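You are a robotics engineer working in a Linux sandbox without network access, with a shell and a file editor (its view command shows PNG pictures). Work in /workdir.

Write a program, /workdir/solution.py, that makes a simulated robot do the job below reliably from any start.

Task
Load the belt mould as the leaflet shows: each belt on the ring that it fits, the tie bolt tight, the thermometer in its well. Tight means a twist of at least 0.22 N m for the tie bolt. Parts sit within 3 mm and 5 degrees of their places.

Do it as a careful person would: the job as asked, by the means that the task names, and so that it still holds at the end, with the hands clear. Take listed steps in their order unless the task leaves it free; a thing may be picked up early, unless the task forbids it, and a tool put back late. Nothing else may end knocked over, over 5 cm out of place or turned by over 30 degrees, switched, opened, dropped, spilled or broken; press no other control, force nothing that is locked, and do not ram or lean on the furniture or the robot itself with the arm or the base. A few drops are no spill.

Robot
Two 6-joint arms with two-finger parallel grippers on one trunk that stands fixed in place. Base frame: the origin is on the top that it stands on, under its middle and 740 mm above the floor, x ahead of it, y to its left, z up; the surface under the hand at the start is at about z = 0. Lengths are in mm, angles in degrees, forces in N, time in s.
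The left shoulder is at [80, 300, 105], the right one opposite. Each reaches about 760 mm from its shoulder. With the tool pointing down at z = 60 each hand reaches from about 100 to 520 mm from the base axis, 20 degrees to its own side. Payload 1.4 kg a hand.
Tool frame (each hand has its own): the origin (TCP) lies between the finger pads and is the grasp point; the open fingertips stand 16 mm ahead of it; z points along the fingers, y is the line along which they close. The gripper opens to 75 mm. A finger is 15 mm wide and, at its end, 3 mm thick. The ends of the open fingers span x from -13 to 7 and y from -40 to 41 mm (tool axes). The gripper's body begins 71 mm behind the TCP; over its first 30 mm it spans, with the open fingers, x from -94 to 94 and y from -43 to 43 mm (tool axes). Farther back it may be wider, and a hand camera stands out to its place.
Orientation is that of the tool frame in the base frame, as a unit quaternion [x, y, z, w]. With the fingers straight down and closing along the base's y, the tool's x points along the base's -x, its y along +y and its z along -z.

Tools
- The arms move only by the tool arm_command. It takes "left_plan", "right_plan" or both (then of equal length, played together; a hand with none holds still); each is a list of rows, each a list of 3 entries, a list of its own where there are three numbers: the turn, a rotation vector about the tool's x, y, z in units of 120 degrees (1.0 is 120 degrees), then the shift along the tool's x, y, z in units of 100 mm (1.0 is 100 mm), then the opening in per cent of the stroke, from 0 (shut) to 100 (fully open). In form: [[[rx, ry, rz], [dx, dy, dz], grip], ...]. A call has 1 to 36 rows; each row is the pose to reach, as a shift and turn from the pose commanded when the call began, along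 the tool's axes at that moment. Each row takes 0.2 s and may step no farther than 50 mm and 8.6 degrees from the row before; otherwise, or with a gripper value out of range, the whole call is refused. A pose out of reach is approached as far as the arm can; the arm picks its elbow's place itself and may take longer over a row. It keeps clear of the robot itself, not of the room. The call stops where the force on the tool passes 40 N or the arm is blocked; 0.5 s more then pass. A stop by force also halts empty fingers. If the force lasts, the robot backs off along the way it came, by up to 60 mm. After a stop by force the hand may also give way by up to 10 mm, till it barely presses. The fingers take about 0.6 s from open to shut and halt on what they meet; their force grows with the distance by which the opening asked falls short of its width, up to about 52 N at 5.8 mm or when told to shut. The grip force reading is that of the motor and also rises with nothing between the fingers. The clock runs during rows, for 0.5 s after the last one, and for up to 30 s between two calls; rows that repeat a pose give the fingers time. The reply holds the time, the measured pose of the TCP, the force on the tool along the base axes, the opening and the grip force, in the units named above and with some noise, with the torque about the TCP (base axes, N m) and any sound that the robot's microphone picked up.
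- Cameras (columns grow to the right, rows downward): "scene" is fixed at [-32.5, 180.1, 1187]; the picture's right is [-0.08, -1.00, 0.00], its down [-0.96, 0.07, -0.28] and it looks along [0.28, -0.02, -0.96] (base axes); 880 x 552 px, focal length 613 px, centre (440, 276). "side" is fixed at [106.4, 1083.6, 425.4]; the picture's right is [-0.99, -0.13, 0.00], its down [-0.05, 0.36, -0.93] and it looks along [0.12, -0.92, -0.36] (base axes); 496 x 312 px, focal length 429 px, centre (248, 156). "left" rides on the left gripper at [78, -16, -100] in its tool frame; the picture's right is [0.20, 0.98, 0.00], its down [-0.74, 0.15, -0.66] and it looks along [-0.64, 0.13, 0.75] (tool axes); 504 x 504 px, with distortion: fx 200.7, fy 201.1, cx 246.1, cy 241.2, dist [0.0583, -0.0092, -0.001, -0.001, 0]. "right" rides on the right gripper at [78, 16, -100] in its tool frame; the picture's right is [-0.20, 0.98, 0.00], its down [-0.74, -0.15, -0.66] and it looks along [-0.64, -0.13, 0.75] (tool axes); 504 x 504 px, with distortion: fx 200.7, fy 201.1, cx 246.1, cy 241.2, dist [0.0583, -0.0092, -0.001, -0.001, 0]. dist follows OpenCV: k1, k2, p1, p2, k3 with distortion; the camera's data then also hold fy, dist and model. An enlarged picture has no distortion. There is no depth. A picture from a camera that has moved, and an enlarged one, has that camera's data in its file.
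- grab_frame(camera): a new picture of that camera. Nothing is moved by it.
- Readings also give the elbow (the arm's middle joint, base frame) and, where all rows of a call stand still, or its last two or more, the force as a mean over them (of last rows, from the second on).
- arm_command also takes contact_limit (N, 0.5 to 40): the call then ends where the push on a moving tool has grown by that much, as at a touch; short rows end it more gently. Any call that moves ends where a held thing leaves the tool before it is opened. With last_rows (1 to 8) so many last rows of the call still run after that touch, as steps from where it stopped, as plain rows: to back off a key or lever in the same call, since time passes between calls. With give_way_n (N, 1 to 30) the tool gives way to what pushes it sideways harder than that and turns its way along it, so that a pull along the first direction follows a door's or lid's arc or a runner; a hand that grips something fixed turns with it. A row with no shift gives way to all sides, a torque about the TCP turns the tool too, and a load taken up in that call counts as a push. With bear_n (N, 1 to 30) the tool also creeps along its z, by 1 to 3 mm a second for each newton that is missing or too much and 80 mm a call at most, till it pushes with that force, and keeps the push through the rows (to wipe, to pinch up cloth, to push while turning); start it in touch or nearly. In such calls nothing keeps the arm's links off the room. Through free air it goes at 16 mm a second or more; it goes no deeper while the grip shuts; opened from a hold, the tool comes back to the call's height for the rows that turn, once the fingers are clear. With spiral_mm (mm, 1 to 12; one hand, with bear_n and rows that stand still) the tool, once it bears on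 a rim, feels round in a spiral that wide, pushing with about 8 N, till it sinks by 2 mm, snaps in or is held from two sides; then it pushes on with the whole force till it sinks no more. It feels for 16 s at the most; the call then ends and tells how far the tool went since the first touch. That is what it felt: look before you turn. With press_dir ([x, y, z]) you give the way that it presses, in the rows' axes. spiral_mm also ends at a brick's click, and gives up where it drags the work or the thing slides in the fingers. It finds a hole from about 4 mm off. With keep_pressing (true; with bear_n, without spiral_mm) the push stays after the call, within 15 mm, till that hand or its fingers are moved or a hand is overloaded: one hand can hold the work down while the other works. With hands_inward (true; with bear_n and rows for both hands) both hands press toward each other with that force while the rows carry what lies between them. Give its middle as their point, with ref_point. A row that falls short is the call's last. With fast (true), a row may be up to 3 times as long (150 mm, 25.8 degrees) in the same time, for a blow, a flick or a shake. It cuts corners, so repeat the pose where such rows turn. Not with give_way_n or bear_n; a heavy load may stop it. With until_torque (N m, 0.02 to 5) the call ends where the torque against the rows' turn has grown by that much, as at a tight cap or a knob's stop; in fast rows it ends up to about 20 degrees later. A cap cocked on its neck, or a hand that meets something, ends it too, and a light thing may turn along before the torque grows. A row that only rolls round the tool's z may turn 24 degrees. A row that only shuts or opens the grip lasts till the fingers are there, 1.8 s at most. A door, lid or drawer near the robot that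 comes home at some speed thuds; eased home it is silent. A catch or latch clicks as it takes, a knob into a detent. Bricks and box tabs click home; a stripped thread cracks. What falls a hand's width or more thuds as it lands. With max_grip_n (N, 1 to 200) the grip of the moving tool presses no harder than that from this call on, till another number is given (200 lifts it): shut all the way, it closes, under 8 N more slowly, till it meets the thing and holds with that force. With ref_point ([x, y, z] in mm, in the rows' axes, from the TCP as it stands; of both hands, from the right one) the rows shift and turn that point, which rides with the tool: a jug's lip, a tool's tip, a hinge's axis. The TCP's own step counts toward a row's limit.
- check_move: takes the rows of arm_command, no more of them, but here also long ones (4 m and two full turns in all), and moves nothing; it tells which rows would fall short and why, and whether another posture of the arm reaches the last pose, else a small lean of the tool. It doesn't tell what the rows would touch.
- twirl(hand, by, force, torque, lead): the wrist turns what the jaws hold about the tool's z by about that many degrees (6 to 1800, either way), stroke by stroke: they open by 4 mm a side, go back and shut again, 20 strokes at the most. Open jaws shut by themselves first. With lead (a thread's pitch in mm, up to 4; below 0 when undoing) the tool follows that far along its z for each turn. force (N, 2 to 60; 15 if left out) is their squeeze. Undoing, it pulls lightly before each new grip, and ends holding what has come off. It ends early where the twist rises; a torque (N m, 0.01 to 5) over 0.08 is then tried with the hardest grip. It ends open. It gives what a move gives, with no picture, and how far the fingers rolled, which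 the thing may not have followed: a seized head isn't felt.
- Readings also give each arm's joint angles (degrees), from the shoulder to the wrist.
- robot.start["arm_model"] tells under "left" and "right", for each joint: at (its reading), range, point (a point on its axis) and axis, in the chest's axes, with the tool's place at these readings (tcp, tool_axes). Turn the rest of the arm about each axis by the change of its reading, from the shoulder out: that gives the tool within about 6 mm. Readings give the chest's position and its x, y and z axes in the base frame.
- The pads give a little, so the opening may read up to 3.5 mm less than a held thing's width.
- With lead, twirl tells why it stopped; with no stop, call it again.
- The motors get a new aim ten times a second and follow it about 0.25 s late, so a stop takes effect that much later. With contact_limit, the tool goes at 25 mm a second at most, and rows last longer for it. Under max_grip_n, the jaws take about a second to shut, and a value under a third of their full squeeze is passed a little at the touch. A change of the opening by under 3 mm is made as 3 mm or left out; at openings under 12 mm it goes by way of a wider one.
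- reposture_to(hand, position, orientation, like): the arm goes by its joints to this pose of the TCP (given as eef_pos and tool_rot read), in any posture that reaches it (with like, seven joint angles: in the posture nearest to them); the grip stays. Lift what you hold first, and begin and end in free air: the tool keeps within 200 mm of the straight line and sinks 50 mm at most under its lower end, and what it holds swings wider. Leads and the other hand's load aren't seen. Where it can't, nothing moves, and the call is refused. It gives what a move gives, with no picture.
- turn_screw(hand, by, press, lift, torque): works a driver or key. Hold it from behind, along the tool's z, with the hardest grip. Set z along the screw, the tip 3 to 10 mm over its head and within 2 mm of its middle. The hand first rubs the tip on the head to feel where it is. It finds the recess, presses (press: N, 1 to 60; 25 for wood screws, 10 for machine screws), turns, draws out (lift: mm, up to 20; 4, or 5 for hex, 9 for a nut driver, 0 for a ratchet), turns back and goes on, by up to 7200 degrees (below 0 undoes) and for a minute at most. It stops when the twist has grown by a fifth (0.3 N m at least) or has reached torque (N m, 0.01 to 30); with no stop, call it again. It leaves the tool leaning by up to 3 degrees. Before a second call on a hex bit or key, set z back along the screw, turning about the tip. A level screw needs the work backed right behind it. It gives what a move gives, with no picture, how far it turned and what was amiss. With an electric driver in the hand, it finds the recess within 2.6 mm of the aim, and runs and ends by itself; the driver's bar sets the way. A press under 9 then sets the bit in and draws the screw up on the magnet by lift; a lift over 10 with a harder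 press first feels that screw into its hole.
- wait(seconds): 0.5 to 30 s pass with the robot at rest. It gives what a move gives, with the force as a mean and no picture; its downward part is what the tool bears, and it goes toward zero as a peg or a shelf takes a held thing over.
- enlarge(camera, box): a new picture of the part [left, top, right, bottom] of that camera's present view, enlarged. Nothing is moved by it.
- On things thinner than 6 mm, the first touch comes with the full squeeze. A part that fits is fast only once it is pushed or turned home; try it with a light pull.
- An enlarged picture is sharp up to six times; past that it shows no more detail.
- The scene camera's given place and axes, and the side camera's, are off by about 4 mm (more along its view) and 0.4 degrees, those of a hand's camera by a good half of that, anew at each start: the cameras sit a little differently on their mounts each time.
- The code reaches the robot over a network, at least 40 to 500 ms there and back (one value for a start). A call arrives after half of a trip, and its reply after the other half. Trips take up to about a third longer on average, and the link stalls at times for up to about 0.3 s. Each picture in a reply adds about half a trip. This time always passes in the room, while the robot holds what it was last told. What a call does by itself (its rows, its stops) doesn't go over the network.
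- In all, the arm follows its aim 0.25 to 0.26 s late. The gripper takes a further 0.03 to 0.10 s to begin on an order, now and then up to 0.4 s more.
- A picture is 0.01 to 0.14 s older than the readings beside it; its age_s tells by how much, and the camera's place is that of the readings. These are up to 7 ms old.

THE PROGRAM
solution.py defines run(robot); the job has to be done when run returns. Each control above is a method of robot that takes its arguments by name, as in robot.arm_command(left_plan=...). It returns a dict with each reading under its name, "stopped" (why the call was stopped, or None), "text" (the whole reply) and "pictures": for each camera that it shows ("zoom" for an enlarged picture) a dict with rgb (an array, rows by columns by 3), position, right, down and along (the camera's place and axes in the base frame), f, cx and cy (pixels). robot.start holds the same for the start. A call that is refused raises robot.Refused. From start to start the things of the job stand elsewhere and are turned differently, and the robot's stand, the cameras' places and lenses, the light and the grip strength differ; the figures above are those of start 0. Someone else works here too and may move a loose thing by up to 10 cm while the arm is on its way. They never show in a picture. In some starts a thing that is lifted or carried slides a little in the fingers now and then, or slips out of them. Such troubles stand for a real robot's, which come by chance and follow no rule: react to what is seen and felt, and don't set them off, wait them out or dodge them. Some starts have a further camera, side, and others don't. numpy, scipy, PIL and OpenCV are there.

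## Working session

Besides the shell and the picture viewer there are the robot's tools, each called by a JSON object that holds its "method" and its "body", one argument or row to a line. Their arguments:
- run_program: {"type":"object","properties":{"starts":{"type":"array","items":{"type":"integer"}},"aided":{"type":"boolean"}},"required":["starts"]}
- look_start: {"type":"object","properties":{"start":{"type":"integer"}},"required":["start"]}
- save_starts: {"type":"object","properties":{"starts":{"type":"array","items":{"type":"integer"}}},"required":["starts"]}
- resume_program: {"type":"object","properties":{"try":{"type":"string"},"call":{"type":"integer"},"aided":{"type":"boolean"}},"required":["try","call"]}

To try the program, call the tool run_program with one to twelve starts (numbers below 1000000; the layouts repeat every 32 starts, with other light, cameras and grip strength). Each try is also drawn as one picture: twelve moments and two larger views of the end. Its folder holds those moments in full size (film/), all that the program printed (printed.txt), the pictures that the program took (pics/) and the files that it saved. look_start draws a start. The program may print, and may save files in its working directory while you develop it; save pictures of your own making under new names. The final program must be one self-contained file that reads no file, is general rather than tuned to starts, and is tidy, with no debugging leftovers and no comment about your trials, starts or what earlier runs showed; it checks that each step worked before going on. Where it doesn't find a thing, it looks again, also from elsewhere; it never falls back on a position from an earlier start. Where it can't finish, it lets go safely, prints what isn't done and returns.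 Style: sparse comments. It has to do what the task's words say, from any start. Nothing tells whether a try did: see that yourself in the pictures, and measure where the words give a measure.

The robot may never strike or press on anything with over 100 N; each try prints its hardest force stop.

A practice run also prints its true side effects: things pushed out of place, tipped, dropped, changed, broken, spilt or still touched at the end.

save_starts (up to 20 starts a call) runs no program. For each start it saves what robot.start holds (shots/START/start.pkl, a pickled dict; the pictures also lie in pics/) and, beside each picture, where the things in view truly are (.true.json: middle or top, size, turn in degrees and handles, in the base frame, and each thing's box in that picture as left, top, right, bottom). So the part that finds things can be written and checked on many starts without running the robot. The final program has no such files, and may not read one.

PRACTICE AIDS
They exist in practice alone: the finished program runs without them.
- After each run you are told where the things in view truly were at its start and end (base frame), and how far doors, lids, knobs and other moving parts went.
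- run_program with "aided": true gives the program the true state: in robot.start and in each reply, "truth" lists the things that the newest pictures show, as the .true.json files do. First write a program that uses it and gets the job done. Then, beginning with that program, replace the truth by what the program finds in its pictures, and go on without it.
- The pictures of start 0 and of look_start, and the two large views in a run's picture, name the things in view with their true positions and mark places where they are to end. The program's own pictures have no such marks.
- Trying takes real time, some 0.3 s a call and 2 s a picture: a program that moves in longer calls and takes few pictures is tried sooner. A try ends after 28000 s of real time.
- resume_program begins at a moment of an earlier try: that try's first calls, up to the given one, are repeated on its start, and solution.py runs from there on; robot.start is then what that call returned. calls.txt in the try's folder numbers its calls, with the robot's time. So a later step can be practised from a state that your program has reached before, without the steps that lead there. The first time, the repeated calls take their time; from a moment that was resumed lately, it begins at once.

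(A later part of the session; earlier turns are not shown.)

{"method": "run_program", "body": {
  "starts": [73,75,77,78,79,80,82,72,51,52,53,54],
  "aided": true
}}

```text
start 73: the program ran to its end; ended at 1382 s after 422 calls; force stops 0; side effects: none; picture: runs/032_start73/film.png
truly, at the start (base frame, mm): largest mould ring middle [210.0, 86.0, 13.0], turned -127.0 degrees; uncured belt middle [607.0, -279.0, 6.0], turned 141.0 degrees; large mould ring middle [233.0, -203.0, 13.0], turned -17.0 degrees; uncured belt middle [221.0, -316.0, 6.0], turned -26.0 degrees; medium mould ring middle [84.0, 76.0, 13.0], turned 52.0 degrees; uncured belt middle [428.0, -30.0, 6.0], turned 100.0 degrees; small mould ring middle [16.0, 127.0, 13.0], turned 115.0 degrees; uncured belt middle [147.0, -180.0, 6.0], turned 31.0 degrees; smallest mould ring middle [83.0, -46.0, 13.0], turned -32.0 degrees; uncured belt middle [351.0, -208.0, 6.0], turned 108.0 degrees; mould cover middle [144.0, 157.0, 10.0], turned -101.0 degrees; thrust collar middle [-26.0, -83.0, 8.0], turned 84.0 degrees; dial thermometer middle [497.0, -171.0, 34.0], turned -39.0 degrees; tie bolt middle [544.0, -219.0, 12.0], turned -165.0 degrees; leaflet middle [492.0, 173.0, 133.0], turned -49.0 degrees; bolt holder middle [619.0, -185.0, 45.0], turned -43.0 degrees
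truly, at the end (base frame, mm): largest mould ring middle [286.0, -67.0, 31.0], turned -157.0 degrees; uncured belt middle [287.0, -68.0, 32.0], turned 176.0 degrees; large mould ring middle [287.0, -68.0, 52.0], turned -7.0 degrees; uncured belt middle [287.0, -68.0, 53.0], turned 44.0 degrees; medium mould ring middle [287.0, -68.0, 73.0], turned 62.0 degrees; uncured belt middle [287.0, -68.0, 74.0], turned 107.0 degrees; small mould ring middle [287.0, -68.0, 94.0], turned 135.0 degrees; uncured belt middle [286.0, -68.0, 95.0], turned 51.0 degrees; smallest mould ring middle [286.0, -68.0, 115.0], turned -62.0 degrees; uncured belt middle [287.0, -68.0, 116.0], turned 140.0 degrees; mould cover middle [286.0, -68.0, 132.0], turned -161.0 degrees; thrust collar middle [286.0, -68.0, 145.0], turned 43.0 degrees; dial thermometer middle [335.0, -115.0, 52.0], turned 59.0 degrees; tie bolt middle [286.0, -67.0, 94.0], turned 176.0 degrees; medium box of flat belts middle [152.0, 576.0, 50.0], turned -42.0 degrees
thermometer was not where it had been seen
The mould is loaded.

start 75: the program ran to its end; ended at 1356 s after 444 calls; force stops 0; side effects: none; picture: runs/032_start75/film.png
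truly, at the start (base frame, mm): largest mould ring middle [421.0, 193.0, 13.0], turned -57.0 degrees; uncured belt middle [440.0, -357.0, 6.0], turned 77.0 degrees; large mould ring middle [433.0, 483.0, 13.0], turned -141.0 degrees; uncured belt middle [214.0, -355.0, 6.0], turned 78.0 degrees; medium mould ring middle [527.0, 364.0, 13.0], turned -126.0 degrees; uncured belt middle [588.0, -267.0, 6.0], turned -91.0 degrees; small mould ring middle [228.0, 391.0, 13.0], turned -3.0 degrees; uncured belt middle [337.0, -318.0, 6.0], turned -47.0 degrees; smallest mould ring middle [189.0, 122.0, 13.0], turned 134.0 degrees; uncured belt middle [430.0, -23.0, 6.0], turned 86.0 degrees; mould cover middle [269.0, 274.0, 10.0], turned -63.0 degrees; thrust collar middle [373.0, 305.0, 8.0], turned -72.0 degrees; dial thermometer middle [372.0, -361.0, 11.0], turned -56.0 degrees; tie bolt middle [296.0, -137.0, 12.0], turned -169.0 degrees; bolt holder middle [456.0, -236.0, 45.0], turned -90.0 degrees; mould base middle [305.0, 100.0, 24.0], turned -90.0 degrees
truly, at the end (base frame, mm): largest mould ring middle [305.0, 100.0, 31.0], turned -77.0 degrees; uncured belt middle [304.0, 100.0, 32.0], turned 158.0 degrees; large mould ring middle [304.0, 100.0, 52.0], turned 148.0 degrees; uncured belt middle [304.0, 99.0, 53.0], turned -173.0 degrees; medium mould ring middle [304.0, 99.0, 73.0], turned -112.0 degrees; uncured belt middle [304.0, 99.0, 74.0], turned -45.0 degrees; small mould ring middle [304.0, 99.0, 94.0], turned -95.0 degrees; uncured belt middle [304.0, 99.0, 95.0], turned 5.0 degrees; smallest mould ring middle [305.0, 99.0, 115.0], turned 143.0 degrees; uncured belt middle [305.0, 99.0, 116.0], turned 82.0 degrees; mould cover middle [305.0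, 99.0, 132.0], turned -114.0 degrees; thrust collar middle [305.0, 100.0, 145.0], turned -114.0 degrees; dial thermometer middle [305.0, 31.0, 52.0], turned -35.0 degrees; tie bolt middle [305.0, 100.0, 94.0], turned -128.0 degrees
belt 60 was not where it had been seen
left arm stopped: stopped in row 5 (left hand): the held thing left the tool; the commanded pose is now the measured one
ring 48 has slipped out of the hand
The mould is loaded.

start 77: the program ran to its end; ended at 1259 s after 442 calls; force stops 0; side effects: none; picture: runs/032_start77/film.png
truly, at the start (base frame, mm): largest mould ring middle [429.0, 197.0, 13.0], turned 162.0 degrees; uncured belt middle [279.0, -339.0, 6.0], turned -123.0 degrees; large mould ring middle [201.0, 168.0, 13.0], turned -9.0 degrees; uncured belt middle [350.0, -210.0, 6.0], turned -29.0 degrees; medium mould ring middle [183.0, 364.0, 13.0], turned -147.0 degrees; uncured belt middle [118.0, -101.0, 6.0], turned 104.0 degrees; small mould ring middle [286.0, 178.0, 13.0], turned -22.0 degrees; uncured belt middle [512.0, -169.0, 6.0], turned -171.0 degrees; smallest mould ring middle [449.0, 32.0, 13.0], turned 164.0 degrees; uncured belt middle [324.0, -128.0, 6.0], turned 4.0 degrees; mould cover middle [343.0, 380.0, 10.0], turned 90.0 degrees; thrust collar middle [445.0, 362.0, 8.0], turned 98.0 degrees; dial thermometer middle [176.0, -179.0, 12.0], turned -27.0 degrees; tie bolt middle [340.0, -471.0, 12.0], turned 43.0 degrees; bolt holder middle [455.0, -330.0, 45.0], turned -90.0 degrees; leaflet middle [649.0, 101.0, 133.0], turned -92.0 degrees
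truly, at the end (base frame, mm): largest mould ring middle [305.0, 0.0, 31.0], turned 122.0 degrees; uncured belt middle [305.0, 0.0, 32.0], turned -53.0 degrees; large mould ring middle [305.0, -1.0, 52.0], turned -28.0 degrees; uncured belt middle [305.0, -1.0, 53.0], turned 4.0 degrees; medium mould ring middle [305.0, -1.0, 73.0], turned 93.0 degrees; uncured belt middle [305.0, -1.0, 74.0], turned 144.0 degrees; small mould ring middle [305.0, -1.0, 94.0], turned -42.0 degrees; uncured belt middle [306.0, -1.0, 95.0], turned -139.0 degrees; smallest mould ring middle [305.0, 0.0, 115.0], turned 144.0 degrees; uncured belt middle [305.0, 0.0, 116.0], turned 21.0 degrees; mould cover middle [305.0, 0.0, 132.0], turned 20.0 degrees; thrust collar middle [305.0, 0.0, 145.0], turned 38.0 degrees; dial thermometer middle [305.0, -69.0, 52.0], turned 26.0 degrees; tie bolt middle [305.0, 0.0, 94.0], turned -77.0 degrees
bolt does not go into its hole
The mould is loaded.

start 78: the program ran to its end; ended at 105 s after 34 calls; force stops 0; side effects: none; picture: runs/032_start78/film.png
truly, at the start (base frame, mm): largest mould ring middle [637.0, 539.0, 13.0], turned 23.0 degrees; uncured belt middle [0.0, -188.0, 6.0], turned 73.0 degrees; large mould ring middle [300.0, 343.0, 13.0], turned 34.0 degrees; uncured belt middle [234.0, -56.0, 6.0], turned 166.0 degrees; medium mould ring middle [209.0, 391.0, 13.0], turned -124.0 degrees; uncured belt middle [176.0, -141.0, 6.0], turned 169.0 degrees; small mould ring middle [405.0, 439.0, 13.0], turned -22.0 degrees; uncured belt middle [183.0, 165.0, 6.0], turned 15.0 degrees; smallest mould ring middle [544.0, 372.0, 13.0], turned 179.0 degrees; uncured belt middle [131.0, 21.0, 6.0], turned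 110.0 degrees; mould cover middle [653.0, 295.0, 10.0], turned 15.0 degrees; thrust collar middle [498.0, 297.0, 8.0], turned -7.0 degrees; dial thermometer middle [197.0, -62.0, 19.0], turned 99.0 degrees; tie bolt middle [386.0, -4.0, 12.0], turned 161.0 degrees; roll of belting middle [170.0, -495.0, 20.0], turned 45.0 degrees; bolt holder middle [230.0, -202.0, 45.0], turned -135.0 degrees
truly, at the end (base frame, mm): largest mould ring middle [637.0, 539.0, 13.0], turned 23.0 degrees; uncured belt middle [0.0, -188.0, 6.0], turned 73.0 degrees; large mould ring middle [300.0, 343.0, 13.0], turned 34.0 degrees; uncured belt middle [234.0, -56.0, 6.0], turned 166.0 degrees; medium mould ring middle [209.0, 391.0, 13.0], turned -124.0 degrees; uncured belt middle [176.0, -141.0, 6.0], turned 169.0 degrees; small mould ring middle [405.0, 439.0, 13.0], turned -22.0 degrees; uncured belt middle [183.0, 165.0, 6.0], turned 15.0 degrees; smallest mould ring middle [544.0, 372.0, 13.0], turned 179.0 degrees; uncured belt middle [131.0, 21.0, 6.0], turned 110.0 degrees; mould cover middle [653.0, 295.0, 10.0], turned 15.0 degrees; thrust collar middle [498.0, 297.0, 8.0], turned -7.0 degrees; dial thermometer middle [197.0, -62.0, 19.0], turned 99.0 degrees; tie bolt middle [386.0, -4.0, 12.0], turned 161.0 degrees; bolt holder middle [230.0, -202.0, 45.0], turned -135.0 degrees; roll of belting middle [170.0, -495.0, 20.0], turned 45.0 degrees
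no free way for the right arm
no free way for the right arm
no free way for the right arm
no free way for the right arm
no free way for the right arm
no free way for the right arm
no free way for the right arm
no free way for the right arm
no free way for the right arm
no free way for the right arm
no free way for the right arm
no free way for the right arm
no free way for the right arm
no free way for the right arm
Not done: stack ring 60, stack belt 60, stack ring 54, stack belt 54, stack ring 48, stack belt 48, stack ring 42, stack belt 42, stack ring 36, stack belt 36, stack cover, stack collar, insert bolt, tighten bolt, insert thermometer

start 79: the program ran to its end; ended at 1469 s after 521 calls; force stops 0; side effects: none; picture: runs/032_start79/film.png
truly, at the start (base frame, mm): largest mould ring middle [224.0, 598.0, 13.0], turned -40.0 degrees; uncured belt middle [281.0, -380.0, 6.0], turned -94.0 degrees; large mould ring middle [468.0, 111.0, 13.0], turned -83.0 degrees; uncured belt middle [326.0, -42.0, 6.0], turned 78.0 degrees; medium mould ring middle [222.0, 264.0, 13.0], turned 147.0 degrees; uncured belt middle [629.0, -239.0, 6.0], turned -175.0 degrees; small mould ring middle [183.0, 87.0, 13.0], turned -132.0 degrees; uncured belt middle [216.0, -61.0, 6.0], turned 28.0 degrees; smallest mould ring middle [381.0, 236.0, 13.0], turned -5.0 degrees; uncured belt middle [370.0, -251.0, 6.0], turned 178.0 degrees; mould cover middle [431.0, 410.0, 10.0], turned -1.0 degrees; thrust collar middle [343.0, 323.0, 8.0], turned 45.0 degrees; dial thermometer middle [389.0, -233.0, 14.0], turned 150.0 degrees; tie bolt middle [406.0, -26.0, 17.0], turned -75.0 degrees; bolt holder middle [435.0, -149.0, 45.0], turned -100.0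 degrees; mould base middle [305.0, 100.0, 24.0], turned -90.0 degrees
truly, at the end (base frame, mm): largest mould ring middle [305.0, 100.0, 31.0], turned -140.0 degrees; uncured belt middle [305.0, 100.0, 32.0], turned -20.0 degrees; large mould ring middle [305.0, 100.0, 52.0], turned -91.0 degrees; uncured belt middle [305.0, 100.0, 53.0], turned 83.0 degrees; medium mould ring middle [305.0, 99.0, 73.0], turned 96.0 degrees; uncured belt middle [305.0, 99.0, 74.0], turned -120.0 degrees; small mould ring middle [306.0, 100.0, 94.0], turned -112.0 degrees; uncured belt middle [305.0, 99.0, 95.0], turned 58.0 degrees; smallest mould ring middle [305.0, 100.0, 115.0], turned -35.0 degrees; uncured belt middle [306.0, 100.0, 116.0], turned -133.0 degrees; mould cover middle [305.0, 100.0, 132.0], turned -64.0 degrees; thrust collar middle [304.0, 100.0, 145.0], turned -5.0 degrees; dial thermometer middle [305.0, 31.0, 52.0], turned -38.0 degrees; tie bolt middle [305.0, 100.0, 94.0], turned -42.0 degrees
ring 54 was not where it had been seen
left arm stopped: stopped in row 5 (left hand): the held thing left the tool; the commanded pose is now the measured one
cover has slipped out of the hand
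The mould is loaded.

start 80: the program ran to its end; ended at 2031 s after 706 calls; force stops 0; side effects: mould gauge is still touched; mould bolt is still touched; picture: runs/032_start80/film.png
truly, at the start (base frame, mm): largest mould ring middle [298.0, 315.0, 13.0], turned 13.0 degrees; uncured belt middle [279.0, -192.0, 6.0], turned -69.0 degrees; large mould ring middle [443.0, -107.0, 13.0], turned -82.0 degrees; uncured belt middle [133.0, -153.0, 6.0], turned 67.0 degrees; medium mould ring middle [479.0, 369.0, 13.0], turned 62.0 degrees; uncured belt middle [337.0, -279.0, 6.0], turned -35.0 degrees; small mould ring middle [295.0, 177.0, 13.0], turned -164.0 degrees; uncured belt middle [297.0, -498.0, 6.0], turned 119.0 degrees; smallest mould ring middle [455.0, 136.0, 13.0], turned 144.0 degrees; uncured belt middle [509.0, -419.0, 6.0], turned 177.0 degrees; mould cover middle [90.0, 146.0, 10.0], turned 176.0 degrees; thrust collar middle [237.0, 389.0, 8.0], turned 97.0 degrees; dial thermometer middle [413.0, -260.0, 31.0], turned 169.0 degrees; tie bolt middle [527.0, -290.0, 18.0], turned -74.0 degrees; bolt holder middle [442.0, -277.0, 45.0], turned -96.0 degrees; mould base middle [305.0, 0.0, 24.0], turned -90.0 degrees
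truly, at the end (base frame, mm): largest mould ring middle [306.0, -9.0, 31.0], turned -44.0 degrees; uncured belt middle [307.0, -9.0, 32.0], turned -59.0 degrees; large mould ring middle [306.0, -9.0, 52.0], turned -70.0 degrees; uncured belt middle [307.0, -9.0, 53.0], turned 65.0 degrees; medium mould ring middle [306.0, -9.0, 73.0], turned -6.0 degrees; uncured belt middle [306.0, -9.0, 74.0], turned -3.0 degrees; small mould ring middle [307.0, -9.0, 94.0], turned 165.0 degrees; uncured belt middle [307.0, -9.0, 95.0], turned -158.0 degrees; smallest mould ring middle [307.0, -9.0, 115.0], turned 103.0 degrees; uncured belt middle [307.0, -8.0, 116.0], turned -132.0 degrees; mould cover middle [306.0, -8.0, 132.0], turned 105.0 degrees; thrust collar middle [306.0, -8.0, 145.0], turned -4.0 degrees; dial thermometer middle [158.0, -24.0, 102.0], turned -39.0 degrees; tie bolt middle [306.0, -9.0, 94.0], turned 152.0 degrees; mould base middle [306.0, -8.0, 24.0], turned -99.0 degrees; bolt holder middle [442.0, -277.0, 45.0], turned -96.0 degrees
right arm stopped: row 1 (row 1: the arm can't take that pose from this posture; short by 0.0 mm and 4.0 degrees)
right arm stopped: stopped in row 16 (right hand): the held thing left the tool; the commanded pose is now the measured one
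thermometer does not come over its hole
thermometer does not come over its hole
thermometer was not where it had been seen
thermometer does not come over its hole
right arm stopped: row 25 (row 25: the arm would meet the other arm; short by 4.0 mm and 1.0 degrees)
right arm stopped: row 26 (row 26: the arm would meet the other arm; short by 10.0 mm and 1.0 degrees)
right arm stopped: row 9 (row 9: the arm would meet the other arm; short by 6.0 mm and 1.0 degrees)
right arm stopped: row 9 (row 9: the arm would meet the other arm; short by 9.0 mm and 1.0 degrees)
right arm stopped: row 8 (row 8: the arm would meet the other arm; short by 5.0 mm and 1.0 degrees)
right arm stopped: row 22 (row 22: the arm would meet the other arm; short by 3.0 mm and 2.0 degrees)
left arm stopped: row 3 (row 3: the arm would meet the other arm; short by 4.0 mm and 0.0 degrees)
left arm stopped: row 1 (row 1: the arm would meet the other arm; short by 11.0 mm and 1.0 degrees)
Not done: insert thermometer

start 82: the program ran to its end; ended at 307 s after 340 calls; force stops 0; side effects: none; picture: runs/032_start82/film.png
truly, at the start (base frame, mm): largest mould ring middle [303.0, 535.0, 13.0], turned -55.0 degrees; uncured belt middle [39.0, 105.0, 6.0], turned -105.0 degrees; large mould ring middle [336.0, 376.0, 13.0], turned -102.0 degrees; uncured belt middle [141.0, 43.0, 6.0], turned 155.0 degrees; medium mould ring middle [-50.0, 609.0, 13.0], turned -139.0 degrees; uncured belt middle [373.0, 183.0, 6.0], turned 36.0 degrees; small mould ring middle [216.0, 526.0, 13.0], turned -89.0 degrees; uncured belt middle [173.0, 201.0, 6.0], turned 158.0 degrees; smallest mould ring middle [369.0, 669.0, 13.0], turned 152.0 degrees; uncured belt middle [389.0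, 98.0, 6.0], turned 170.0 degrees; mould cover middle [7.0, 434.0, 10.0], turned -45.0 degrees; thrust collar middle [342.0, 303.0, 8.0], turned -98.0 degrees; dial thermometer middle [307.0, -4.0, 19.0], turned 179.0 degrees; tie bolt middle [304.0, 130.0, 12.0], turned -157.0 degrees; leaflet middle [527.0, 376.0, 133.0], turned -92.0 degrees; roll of belting middle [520.0, -230.0, 20.0], turned 90.0 degrees
truly, at the end (base frame, mm): largest mould ring middle [303.0, 535.0, 13.0], turned -55.0 degrees; uncured belt middle [39.0, 105.0, 6.0], turned -105.0 degrees; large mould ring middle [336.0, 376.0, 13.0], turned -102.0 degrees; uncured belt middle [141.0, 43.0, 6.0], turned 155.0 degrees; medium mould ring middle [-50.0, 609.0, 13.0], turned -139.0 degrees; uncured belt middle [373.0, 183.0, 6.0], turned 36.0 degrees; small mould ring middle [216.0, 526.0, 13.0], turned -89.0 degrees; uncured belt middle [173.0, 201.0, 6.0], turned 158.0 degrees; smallest mould ring middle [369.0, 669.0, 13.0], turned 152.0 degrees; uncured belt middle [389.0, 98.0, 6.0], turned 170.0 degrees; mould cover middle [7.0, 434.0, 10.0], turned -45.0 degrees; thrust collar middle [342.0, 303.0, 8.0], turned -98.0 degrees; dial thermometer middle [307.0, -4.0, 19.0], turned 179.0 degrees; tie bolt middle [304.0, 130.0, 12.0], turned -157.0 degrees
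the mould base is nowhere to be seen
the mould base is nowhere to be seen
the mould base is nowhere to be seen
the mould base is nowhere to be seen
the mould base is nowhere to be seen
the mould base is nowhere to be seen
the mould base is nowhere to be seen
Not done: stack ring 60, stack belt 60, stack ring 54, stack belt 54, stack ring 48, stack belt 48, stack ring 42, stack belt 42, stack ring 36, stack belt 36, stack cover, stack collar, insert bolt, tighten bolt, insert thermometer

start 72: the program ran to its end; ended at 1438 s after 471 calls; force stops 0; side effects: none; picture: runs/032_start72/film.png
truly, at the start (base frame, mm): largest mould ring middle [421.0, 331.0, 13.0], turned -57.0 degrees; uncured belt middle [467.0, 53.0, 6.0], turned 120.0 degrees; large mould ring middle [474.0, 435.0, 13.0], turned -121.0 degrees; uncured belt middle [359.0, -176.0, 6.0], turned 66.0 degrees; medium mould ring middle [130.0, 479.0, 13.0], turned 172.0 degrees; uncured belt middle [260.0, -415.0, 6.0], turned -82.0 degrees; small mould ring middle [186.0, 90.0, 13.0], turned -43.0 degrees; uncured belt middle [445.0, 145.0, 6.0], turned 49.0 degrees; smallest mould ring middle [307.0, 293.0, 13.0], turned -5.0 degrees; uncured belt middle [332.0, -327.0, 6.0], turned 171.0 degrees; mould cover middle [369.0, 495.0, 10.0], turned -35.0 degrees; thrust collar middle [192.0, 259.0, 8.0], turned 22.0 degrees; dial thermometer middle [227.0, -27.0, 34.0], turned -30.0 degrees; tie bolt middle [445.0, 143.0, 17.0], turned 81.0 degrees; bolt holder middle [455.0, -230.0, 45.0], turned -90.0 degrees; mould base middle [305.0, 100.0, 24.0], turned -90.0 degrees
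truly, at the end (base frame, mm): largest mould ring middle [305.0, 100.0, 31.0], turned -97.0 degrees; uncured belt middle [305.0, 101.0, 32.0], turned 113.0 degrees; large mould ring middle [305.0, 100.0, 52.0], turned -179.0 degrees; uncured belt middle [305.0, 100.0, 53.0], turned 109.0 degrees; medium mould ring middle [304.0, 101.0, 73.0], turned 52.0 degrees; uncured belt middle [304.0, 101.0, 74.0], turned 4.0 degrees; small mould ring middle [304.0, 101.0, 94.0], turned -22.0 degrees; uncured belt middle [304.0, 100.0, 95.0], turned 34.0 degrees; smallest mould ring middle [304.0, 101.0, 115.0], turned -46.0 degrees; uncured belt middle [304.0, 101.0, 116.0], turned -131.0 degrees; mould cover middle [305.0, 101.0, 132.0], turned -105.0 degrees; thrust collar middle [305.0, 100.0, 145.0], turned -38.0 degrees; dial thermometer middle [305.0, 31.0, 52.0], turned -130.0 degrees; tie bolt middle [305.0, 100.0, 94.0], turned 127.0 degrees
The mould is loaded.

start 51: the program ran to its end; ended at 1807 s after 648 calls; force stops 1, the hardest at 40 N; side effects: mould base was pushed out of place; picture: runs/032_start51/film.png
truly, at the start (base frame, mm): largest mould ring middle [446.0, 235.0, 13.0], turned -71.0 degrees; uncured belt middle [303.0, 27.0, 6.0], turned 39.0 degrees; large mould ring middle [296.0, 513.0, 13.0], turned 20.0 degrees; uncured belt middle [588.0, -170.0, 6.0], turned 179.0 degrees; medium mould ring middle [452.0, 525.0, 13.0], turned 105.0 degrees; uncured belt middle [198.0, -155.0, 6.0], turned -108.0 degrees; small mould ring middle [438.0, 106.0, 13.0], turned -171.0 degrees; uncured belt middle [394.0, 7.0, 6.0], turned -131.0 degrees; smallest mould ring middle [143.0, 216.0, 13.0], turned 110.0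 degrees; uncured belt middle [291.0, -187.0, 6.0], turned -179.0 degrees; mould cover middle [313.0, 595.0, 10.0], turned -40.0 degrees; thrust collar middle [327.0, 408.0, 8.0], turned -108.0 degrees; dial thermometer middle [406.0, -78.0, 34.0], turned -58.0 degrees; tie bolt middle [220.0, -31.0, 12.0], turned 82.0 degrees; mould base middle [305.0, 200.0, 24.0], turned -90.0 degrees; bolt holder middle [455.0, -130.0, 45.0], turned -90.0 degrees
truly, at the end (base frame, mm): largest mould ring middle [265.0, 638.0, 31.0], turned -8.0 degrees; uncured belt middle [265.0, 638.0, 32.0], turned 131.0 degrees; large mould ring middle [265.0, 638.0, 52.0], turned 32.0 degrees; uncured belt middle [265.0, 638.0, 53.0], turned -58.0 degrees; medium mould ring middle [264.0, 638.0, 73.0], turned 127.0 degrees; uncured belt middle [264.0, 638.0, 74.0], turned 18.0 degrees; small mould ring middle [264.0, 638.0, 94.0], turned -88.0 degrees; uncured belt middle [264.0, 639.0, 95.0], turned -55.0 degrees; smallest mould ring middle [265.0, 638.0, 115.0], turned 163.0 degrees; uncured belt middle [265.0, 638.0, 116.0], turned -70.0 degrees; mould cover middle [265.0, 638.0, 132.0], turned -37.0 degrees; thrust collar middle [265.0, 638.0, 145.0], turned -75.0 degrees; dial thermometer middle [185.0, -9.0, 11.0], turned 82.0 degrees; tie bolt middle [265.0, 638.0, 94.0], turned -163.0 degrees
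left arm stopped: stopped in row 6 (left hand): the held thing left the tool; the commanded pose is now the measured one
ring 48 has slipped out of the hand
belt 42 was not where it had been seen
thermometer was not where it had been seen
left arm stopped: stopped in row 21 (left hand): the arm was blocked; the commanded pose is now the measured one
left arm stopped: stopped in row 5 (left hand): the force on the tool passed its limit at 40 N (the readings are from after the stop); the commanded pose is now the measured one
left arm stopped: stopped in row 16 (left hand): the held thing left the tool; the commanded pose is now the measured one
thermometer does not come over its hole
thermometer does not come over its hole
thermometer does not come over its hole
Not done: insert thermometer

start 52: the program ran to its end; ended at 1219 s after 406 calls; force stops 0; side effects: none; picture: runs/032_start52/film.png
truly, at the start (base frame, mm): largest mould ring middle [352.0, 392.0, 13.0], turned -107.0 degrees; uncured belt middle [135.0, 23.0, 6.0], turned 12.0 degrees; large mould ring middle [311.0, -93.0, 13.0], turned -151.0 degrees; uncured belt middle [423.0, -80.0, 6.0], turned -126.0 degrees; medium mould ring middle [252.0, 262.0, 13.0], turned 136.0 degrees; uncured belt middle [93.0, -61.0, 6.0], turned -164.0 degrees; small mould ring middle [120.0, 166.0, 13.0], turned 59.0 degrees; uncured belt middle [302.0, -184.0, 6.0], turned 11.0 degrees; smallest mould ring middle [360.0, 525.0, 13.0], turned 59.0 degrees; uncured belt middle [375.0, -415.0, 6.0], turned 16.0 degrees; mould cover middle [205.0, 357.0, 10.0], turned -25.0 degrees; thrust collar middle [449.0, 24.0, 8.0], turned 90.0 degrees; dial thermometer middle [519.0, -66.0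, 34.0], turned -26.0 degrees; tie bolt middle [292.0, -363.0, 12.0], turned 148.0 degrees; bolt holder middle [455.0, -230.0, 45.0], turned -90.0 degrees; mould base middle [305.0, 100.0, 24.0], turned -90.0 degrees
truly, at the end (base frame, mm): largest mould ring middle [305.0, 100.0, 31.0], turned -167.0 degrees; uncured belt middle [305.0, 100.0, 32.0], turned 44.0 degrees; large mould ring middle [305.0, 99.0, 52.0], turned -131.0 degrees; uncured belt middle [305.0, 99.0, 53.0], turned -94.0 degrees; medium mould ring middle [305.0, 99.0, 73.0], turned 86.0 degrees; uncured belt middle [305.0, 99.0, 74.0], turned -133.0 degrees; small mould ring middle [305.0, 99.0, 94.0], turned 50.0 degrees; uncured belt middle [305.0, 99.0, 95.0], turned 39.0 degrees; smallest mould ring middle [306.0, 99.0, 115.0], turned -22.0 degrees; uncured belt middle [305.0, 99.0, 116.0], turned 95.0 degrees; mould cover middle [306.0, 99.0, 132.0], turned -127.0 degrees; thrust collar middle [305.0, 99.0, 145.0], turned 109.0 degrees; dial thermometer middle [306.0, 32.0, 52.0], turned 66.0 degrees; tie bolt middle [305.0, 100.0, 94.0], turned -125.0 degrees
The mould is loaded.

start 53: the program ran to its end; ended at 1428 s after 473 calls; force stops 0; side effects: none; picture: runs/032_start53/film.png
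truly, at the start (base frame, mm): largest mould ring middle [505.0, 458.0, 13.0], turned -148.0 degrees; uncured belt middle [164.0, -11.0, 6.0], turned -116.0 degrees; large mould ring middle [207.0, 360.0, 13.0], turned 17.0 degrees; uncured belt middle [245.0, -391.0, 6.0], turned -70.0 degrees; medium mould ring middle [371.0, 289.0, 13.0], turned 130.0 degrees; uncured belt middle [289.0, -276.0, 6.0], turned -14.0 degrees; small mould ring middle [449.0, 213.0, 13.0], turned -8.0 degrees; uncured belt middle [304.0, -125.0, 6.0], turned 87.0 degrees; smallest mould ring middle [167.0, 246.0, 13.0], turned 5.0 degrees; uncured belt middle [411.0, 25.0, 6.0], turned -88.0 degrees; mould cover middle [310.0, 544.0, 10.0], turned 82.0 degrees; thrust collar middle [328.0, 486.0, 8.0], turned 110.0 degrees; dial thermometer middle [400.0, -415.0, 34.0], turned 127.0 degrees; tie bolt middle [427.0, -186.0, 18.0], turned -59.0 degrees; bolt holder middle [455.0, -230.0, 45.0], turned -90.0 degrees; mould base middle [305.0, 100.0, 24.0], turned -90.0 degrees
truly, at the end (base frame, mm): largest mould ring middle [306.0, 100.0, 31.0], turned 144.0 degrees; uncured belt middle [306.0, 99.0, 32.0], turned -85.0 degrees; large mould ring middle [306.0, 100.0, 52.0], turned -74.0 degrees; uncured belt middle [306.0, 100.0, 53.0], turned 22.0 degrees; medium mould ring middle [306.0, 100.0, 73.0], turned 88.0 degrees; uncured belt middle [306.0, 99.0, 74.0], turned 35.0 degrees; small mould ring middle [306.0, 100.0, 94.0], turned -40.0 degrees; uncured belt middle [306.0, 100.0, 95.0], turned 104.0 degrees; smallest mould ring middle [306.0, 100.0, 115.0], turned -56.0 degrees; uncured belt middle [306.0, 100.0, 116.0], turned -104.0 degrees; mould cover middle [306.0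, 100.0, 132.0], turned 1.0 degrees; thrust collar middle [306.0, 100.0, 145.0], turned 30.0 degrees; dial thermometer middle [306.0, 33.0, 52.0], turned -57.0 degrees; tie bolt middle [305.0, 100.0, 94.0], turned -124.0 degrees
ring 60 was not where it had been seen
The mould is loaded.

start 54: the program ran to its end; ended at 1205 s after 406 calls; force stops 0; side effects: none; picture: runs/032_start54/film.png
truly, at the start (base frame, mm): largest mould ring middle [276.0, 589.0, 13.0], turned 17.0 degrees; uncured belt middle [264.0, 5.0, 6.0], turned 175.0 degrees; large mould ring middle [316.0, 438.0, 13.0], turned 54.0 degrees; uncured belt middle [128.0, -188.0, 6.0], turned 172.0 degrees; medium mould ring middle [535.0, 523.0, 13.0], turned 169.0 degrees; uncured belt middle [517.0, -208.0, 6.0], turned -5.0 degrees; small mould ring middle [173.0, 485.0, 13.0], turned 31.0 degrees; uncured belt middle [152.0, -78.0, 6.0], turned -41.0 degrees; smallest mould ring middle [440.0, 425.0, 13.0], turned 19.0 degrees; uncured belt middle [289.0, -178.0, 6.0], turned 74.0 degrees; mould cover middle [400.0, 537.0, 10.0], turned 60.0 degrees; thrust collar middle [248.0, 346.0, 8.0], turned 154.0 degrees; dial thermometer middle [374.0, -271.0, 34.0], turned 69.0 degrees; tie bolt middle [412.0, 58.0, 12.0], turned -10.0 degrees; mould base middle [305.0, 200.0, 24.0], turned -90.0 degrees; bolt holder middle [364.0, -126.0, 45.0], turned -85.0 degrees
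truly, at the end (base frame, mm): largest mould ring middle [306.0, 200.0, 31.0], turned -53.0 degrees; uncured belt middle [306.0, 200.0, 32.0], turned -142.0 degrees; large mould ring middle [306.0, 200.0, 52.0], turned 4.0 degrees; uncured belt middle [306.0, 200.0, 53.0], turned -125.0 degrees; medium mould ring middle [306.0, 200.0, 73.0], turned 119.0 degrees; uncured belt middle [306.0, 200.0, 74.0], turned 47.0 degrees; small mould ring middle [306.0, 200.0, 94.0], turned -48.0 degrees; uncured belt middle [305.0, 200.0, 95.0], turned 13.0 degrees; smallest mould ring middle [305.0, 200.0, 115.0], turned -20.0 degrees; uncured belt middle [305.0, 200.0, 116.0], turned 120.0 degrees; mould cover middle [305.0, 200.0, 132.0], turned -1.0 degrees; thrust collar middle [305.0, 200.0, 145.0], turned 104.0 degrees; dial thermometer middle [305.0, 131.0, 52.0], turned -178.0 degrees; tie bolt middle [305.0, 200.0, 94.0], turned 124.0 degrees
thermometer was not where it had been seen
The mould is loaded.
```

```bash
cd /workdir; awk '/>> insert thermometer/{f=1} f' runs/032_start51/log.txt | cut -c6-170 | sed 's/  */ /g' | grep -Ev 'see .* (ring|belt|fingers|group|base|collar|cover|holder)|TRUE (un|la|sm|me|th|mould c|tie)|checkpoint' | sed 's/ dr \[.*//' | head -90
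```

```text
c394 >> insert thermometer
c394 plan thermometer 0.5s direct [0.2 0. ] stations 40
c394 pick thermometer left axis [0.5 0. 0.9] at [-12.5 0. -11.1]
c395 TRUE dial thermomet 0 [406. -78. 34.] -> [ 407. -128. 34.] tilt 180
c395 TRUE mould base 0 [305. 200. 24.] -> [389. -20. 24.] tilt 0
c395 TRUE bolt holder 0 [ 455. -130. 45.] -> [ 457. -133. 45.] tilt 0
c395 settle left 21 err [-1.6 38.1 22.4] 4.8 q [-45. 36. 58. 62. 2. 2.] F [-0.7, 8.5, 10.6] w 32.3
c396 see left thermometer no sup 0.10 sh 1.00 moved [1.1 0.4 0.3] 0.1
c396 see left thermometer no sup 0.14 sh 0.91 moved [19.7 1.2 0.2] 0.1
c397 survey left 2s [] missing ['thermometer']
c397 # thermometer was not where it had been seen
c397 >> recover thermometer was not where it had been seen 1
c397 >> look_from_above ['thermometer']
c398 TRUE dial thermomet 0 [ 407. -128. 34.] -> [ 414. -133. 34.] tilt 180
c398 TRUE mould base 0 [389. -20. 24.] -> [404. 523. 24.] tilt 0
c398 # left arm stopped: stopped in row 21 (left hand): the arm was blocked; the commanded pose is now the measured one
c398 >> recover left arm stopped: stopped in row 21 (left hand): the arm was blocked; the commanded pose is now the measured one 2
c399 TRUE mould base 0 [404. 523. 24.] -> [434. 437. 24.] tilt 0
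c399 TRUE leaflet 0 [650. 215. 133.] -> [674. 220. 133.] tilt 0
c399 # left arm stopped: stopped in row 5 (left hand): the force on the tool passed its limit at 40 N (the readings are from after the stop); the commanded pose is n
c399 >> recover left arm stopped: stopped in row 5 (left hand): the force on the tool passed its limit at 40 N (the readings are from after the stop); the commanded 
c400 TRUE mould base 0 [434. 437. 24.] -> [412. 503. 24.] tilt 0
c400 >> look_from_above ['thermometer']
c401 TRUE mould base 0 [412. 503. 24.] -> [265. 638. 24.] tilt 0
c401 # left arm stopped: stopped in row 16 (left hand): the held thing left the tool; the commanded pose is now the measured one
c401 >> recover left arm stopped: stopped in row 16 (left hand): the held thing left the tool; the commanded pose is now the measured one 4
c402 >> look_from_above ['thermometer']
c414 see scene thermometer OK sup 0.74 sh 0.89 moved [-0. -0.1 0. ] 0.0
c414 survey scene 2s [('thermometer', array([ 416., -142., 34.]))] missing []
c414 >> look_around ['thermometer']
c414 >> insert thermometer
c414 plan thermometer 0.5s direct [0.2 0. ] stations 40
c414 pick thermometer left axis [0.7 0. 0.7] at [-17.1 0. -7.6]
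c416 TRUE bolt holder 0 [ 457. -133. 45.] -> [ 474. -139. 45.] tilt 0
c417 settle left 43 err [-0.7 0.8 -2. ] 0.4 q [-51. 36. 72. 30. 2. -1.] F [0.6, -0.6, 0.3] w 16.2
c418 see left thermometer OK sup 0.83 sh 1.00 moved [-0.7 0.8 1.9] 0.2
c419 settle left 2 err [-1. -0.4 -1.1] 0.1 q [-51. 36. 78. 23. 2. -1.] F [-0.2, -0.2, -0.7] w 16.2
c420 see left thermometer OK sup 0.84 sh 0.98 moved [-0.4 0.5 0.6] 0.1
c421 settle left 4 err [ 0.7 -0.4 2.9] 0.4 q [-51. 37. 80. 19. 2. -1.] F [-1.0, 1.8, -0.3] w 16.2
c422 settle left 1 err [ 1.7 -0.5 1.7] 0.3 q [-51. 37. 80. 19. 2. -1.] F [1.3, -2.5, -0.3] w 16.2
c423 settle left 1 err [ 0.2 -0.5 0.1] 0.2 q [-51. 37. 81. 19. 3. -1.] F [0.4, -0.9, 0.3] w 16.2
c424 grip (0,) {'max_grip_n': 35} 3.0 32.0
c425 TRUE dial thermomet 0 [ 414. -132. 34.] -> [ 412. -130. 64.] tilt 179
c426 see left thermometer OK sup 0.78 sh 0.90 moved [-0.4 0.7 0.8] 0.4
c427 TRUE dial thermomet 0 [ 412. -130. 64.] -> [397. 12. 293.] tilt 91
c427 settle left 18 err [ 1.6 -0.9 -4.8] 0.8 q [-41. -5. 144. -67. 19. -62.] F [0.1, -0.3, -1.3] w 3.0
c428 see left thermometer OK sup 0.72 sh 0.91 moved [ 0.7 0.2 -0.2] 0.8
c428 pick thermometer right axis [-0.9 0. -0.3] at [56.8 0. 29.2]
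c430 settle right 26 err [ 0.8 -2.7 3.3] 0.8 q [ 24. -23. 139. -29. 22. 92.] F [-0.8, 0.0, -0.7] w 49.8
c431 see right thermometer OK sup 0.68 sh 0.87 moved [-0.8 -2.3 -5.2] 0.3
c432 settle right 3 err [ 2.5 -2.8 -0.1] 0.7 q [ 26. -16. 136. -32. 19. 92.] F [-0.1, 0.8, -1.3] w 49.8
c433 see right thermometer OK sup 0.69 sh 0.85 moved [-0.6 0.3 -0. ] 0.6
c434 settle right 4 err [ 1.3 -1.3 1.5] 0.3 q [ 28. -12. 132. -33. 18. 92.] F [0.6, 0.2, 0.8] w 49.8
c435 settle right 1 err [ 1.8 -0.9 1.8] 0.2 q [ 28. -12. 132. -33. 18. 92.] F [-1.3, 0.0, -0.5] w 49.8
c436 settle right 1 err [ 1. -1. 0.5] 0.1 q [ 28. -12. 132. -33. 18. 92.] F [-0.6, -0.4, 0.4] w 49.8
c437 grip (0,) {'max_grip_n': 35} 37.0 31.3
c438 grip (23.8,) {} 24.1 0.0
c440 see right thermometer OK sup 0.74 sh 0.90 moved [ 1.9 -0.5 -0.2] 0.6
c443 TRUE dial thermomet 0 [397. 12. 293.] -> [304. 130. 115.] tilt 1
c443 settle right 15 err [ 0.1 -2.5 -3.7] 0.8 q [ 61. 4. 122. -17. -0. 2.] F [0.8, 2.6, -0.3] w 37.0
c444 see right thermometer OK sup 0.81 sh 0.91 moved [0.3 1. 0.2] 0.7
c446 settle left 23 err [ 0. -0.3 0.6] 0.5 q [ 10. -27. 119. 75. -44. 68.] F [-0.2, -1.1, -0.9] w 24.1
c451 thermometer seen by [] 3.2 1.5
c452 see right thermometer OK sup 0.84 sh 0.91 moved [0.3 0.4 0.1] 0.5
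c453 TRUE dial thermomet 0 [304. 130. 115.] -> [305. 129. 90.] tilt 1
c453 settle right 4 err [ 2.2 -3. -1.4] 0.5 q [ 61. 6. 126. -24. -0. 2.] F [0.1, 0.7, 0.6] w 37.0
c454 TRUE dial thermomet 0 [305. 129. 90.] -> [304. 132. 91.] tilt 0
c454 settle right 1 err [ 1.3 -1.8 -0.8] 0.3 q [ 61. 6. 126. -24. -1. 2.] F [-0.5, 0.2, -0.2] w 37.0
c456 settle left 24 err [ 0.6 0.9 -0.4] 0.2 q [-77. -30. 121. 73. 47. -64.] F [0.2, 0.0, 0.1] w 24.1
c461 thermometer seen by [] 0.9 1.57
c462 see right thermometer OK sup 0.83 sh 0.91 moved [0.3 0.3 0.1] 0.6
c463 settle right 1 err [ 0.8 -1.3 -0. ] 0.2 q [ 61. 6. 126. -24. -0. 2.] F [-0.4, 0.6, -1.1] w 37.0
c464 settle right 1 err [-0.1 -0.3 1.2] 0.4 q [ 61. 6. 126. -25. -0. 2.] F [-0.4, -1.0, 0.3] w 37.0
c465 settle left 12 err [-0.4 0.2 -0.1] 0.1 q [-32. -34. 115. 66. 0. 2.] F [-0.2, 0.3, -1.9] w 24.1
c470 thermometer seen by [] 0.7 1.54
c471 see right thermometer OK sup 0.82 sh 0.90 moved [0.2 0.2 0.1] 0.5
c472 TRUE dial thermomet 0 [304. 133. 93.] -> [305. 131. 89.] tilt 0
c472 settle right 1 err [ 1. -1.1 -2.4] 0.4 q [ 61. 6. 126. -25. -0. 2.] F [0.2, -0.6, -0.4] w 37.0
c473 settle right 1 err [ 0.3 -0.1 -0.8] 0.3 q [ 61. 6. 126. -24. -0. 2.] F [-0.7, -2.0, -0.3] w 37.0
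c474 settle left 12 err [ 0.2 -0.2 0.2] 0.1 q [ 10. -27. 119. 75. -44. 68.] F [1.4, 1.0, 0.8] w 24.1
c479 thermometer seen by [] 0.2 1.54
c480 see right thermometer OK sup 0.81 sh 0.90 moved [0.1 0.1 0. ] 0.5
c481 TRUE dial thermomet 0 [304. 133. 91.] -> [306. 130. 90.] tilt 0
c481 settle right 1 err [ 1.4 -1.5 -1. ] 0.2 q [ 61. 6. 126. -25. -0. 2.] F [-0.1, 0.1, -0.1] w 37.0
c482 settle right 1 err [ 2. -0.9 -0.1] 0.1 q [ 61. 6. 126. -25. -0. 2.] F [0.6, 0.4, 0.6] w 37.0
c483 settle right 1 err [ 1. -0.9 -0.5] 0.2 q [ 61. 6. 126. -25. -1. 2.] F [-0.1, -0.4, 0.4] w 37.0
c485 settle left 24 err [-0.3 -0.5 0.9] 0.2 q [-77. -30. 120. 73. 47. -64.] F [1.1, 0.7, -0.4] w 24.1
c490 thermometer seen by [] 0.3 1.55
c491 see right thermometer OK sup 0.83 sh 0.91 moved [0.1 0. 0. ] 0.5
c492 settle right 1 err [ 1.3 -0.4 0.8] 0.2 q [ 61. 6. 126. -25. -0. 2.] F [0.6, 0.5, 0.7] w 37.0
```

```bash
cd /workdir && ls && wc -l dev/p*.py dev/dbg.py && ls runs | tail -30
```

```text
__pycache__
dev
lg
m.png
m2.png
mk
mont.py
pics
runs
shots
solution.py
start0
summ.py
vv
    93 dev/p10_geom.py
   192 dev/p20_shapes.py
   312 dev/p30_view.py
   182 dev/p35_find.py
   108 dev/p40_kin.py
   249 dev/p50_arm.py
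   212 dev/p60_cell.py
   206 dev/p70_plan.py
   280 dev/p75_handle.py
    78 dev/p80_job.py
   156 dev/p85_rods.py
   138 dev/p90_run.py
   123 dev/dbg.py
  2329 total
029_start33
029_start34
029_start35
029_start37
029_start39
030_start36
030_start38
030_start41
030_start42
030_start43
030_start44
030_start45
030_start46
030_start47
030_start48
030_start49
030_start50
031_start0
032_start51
032_start52
032_start53
032_start54
032_start72
032_start73
032_start75
032_start77
032_start78
032_start79
032_start80
032_start82
```

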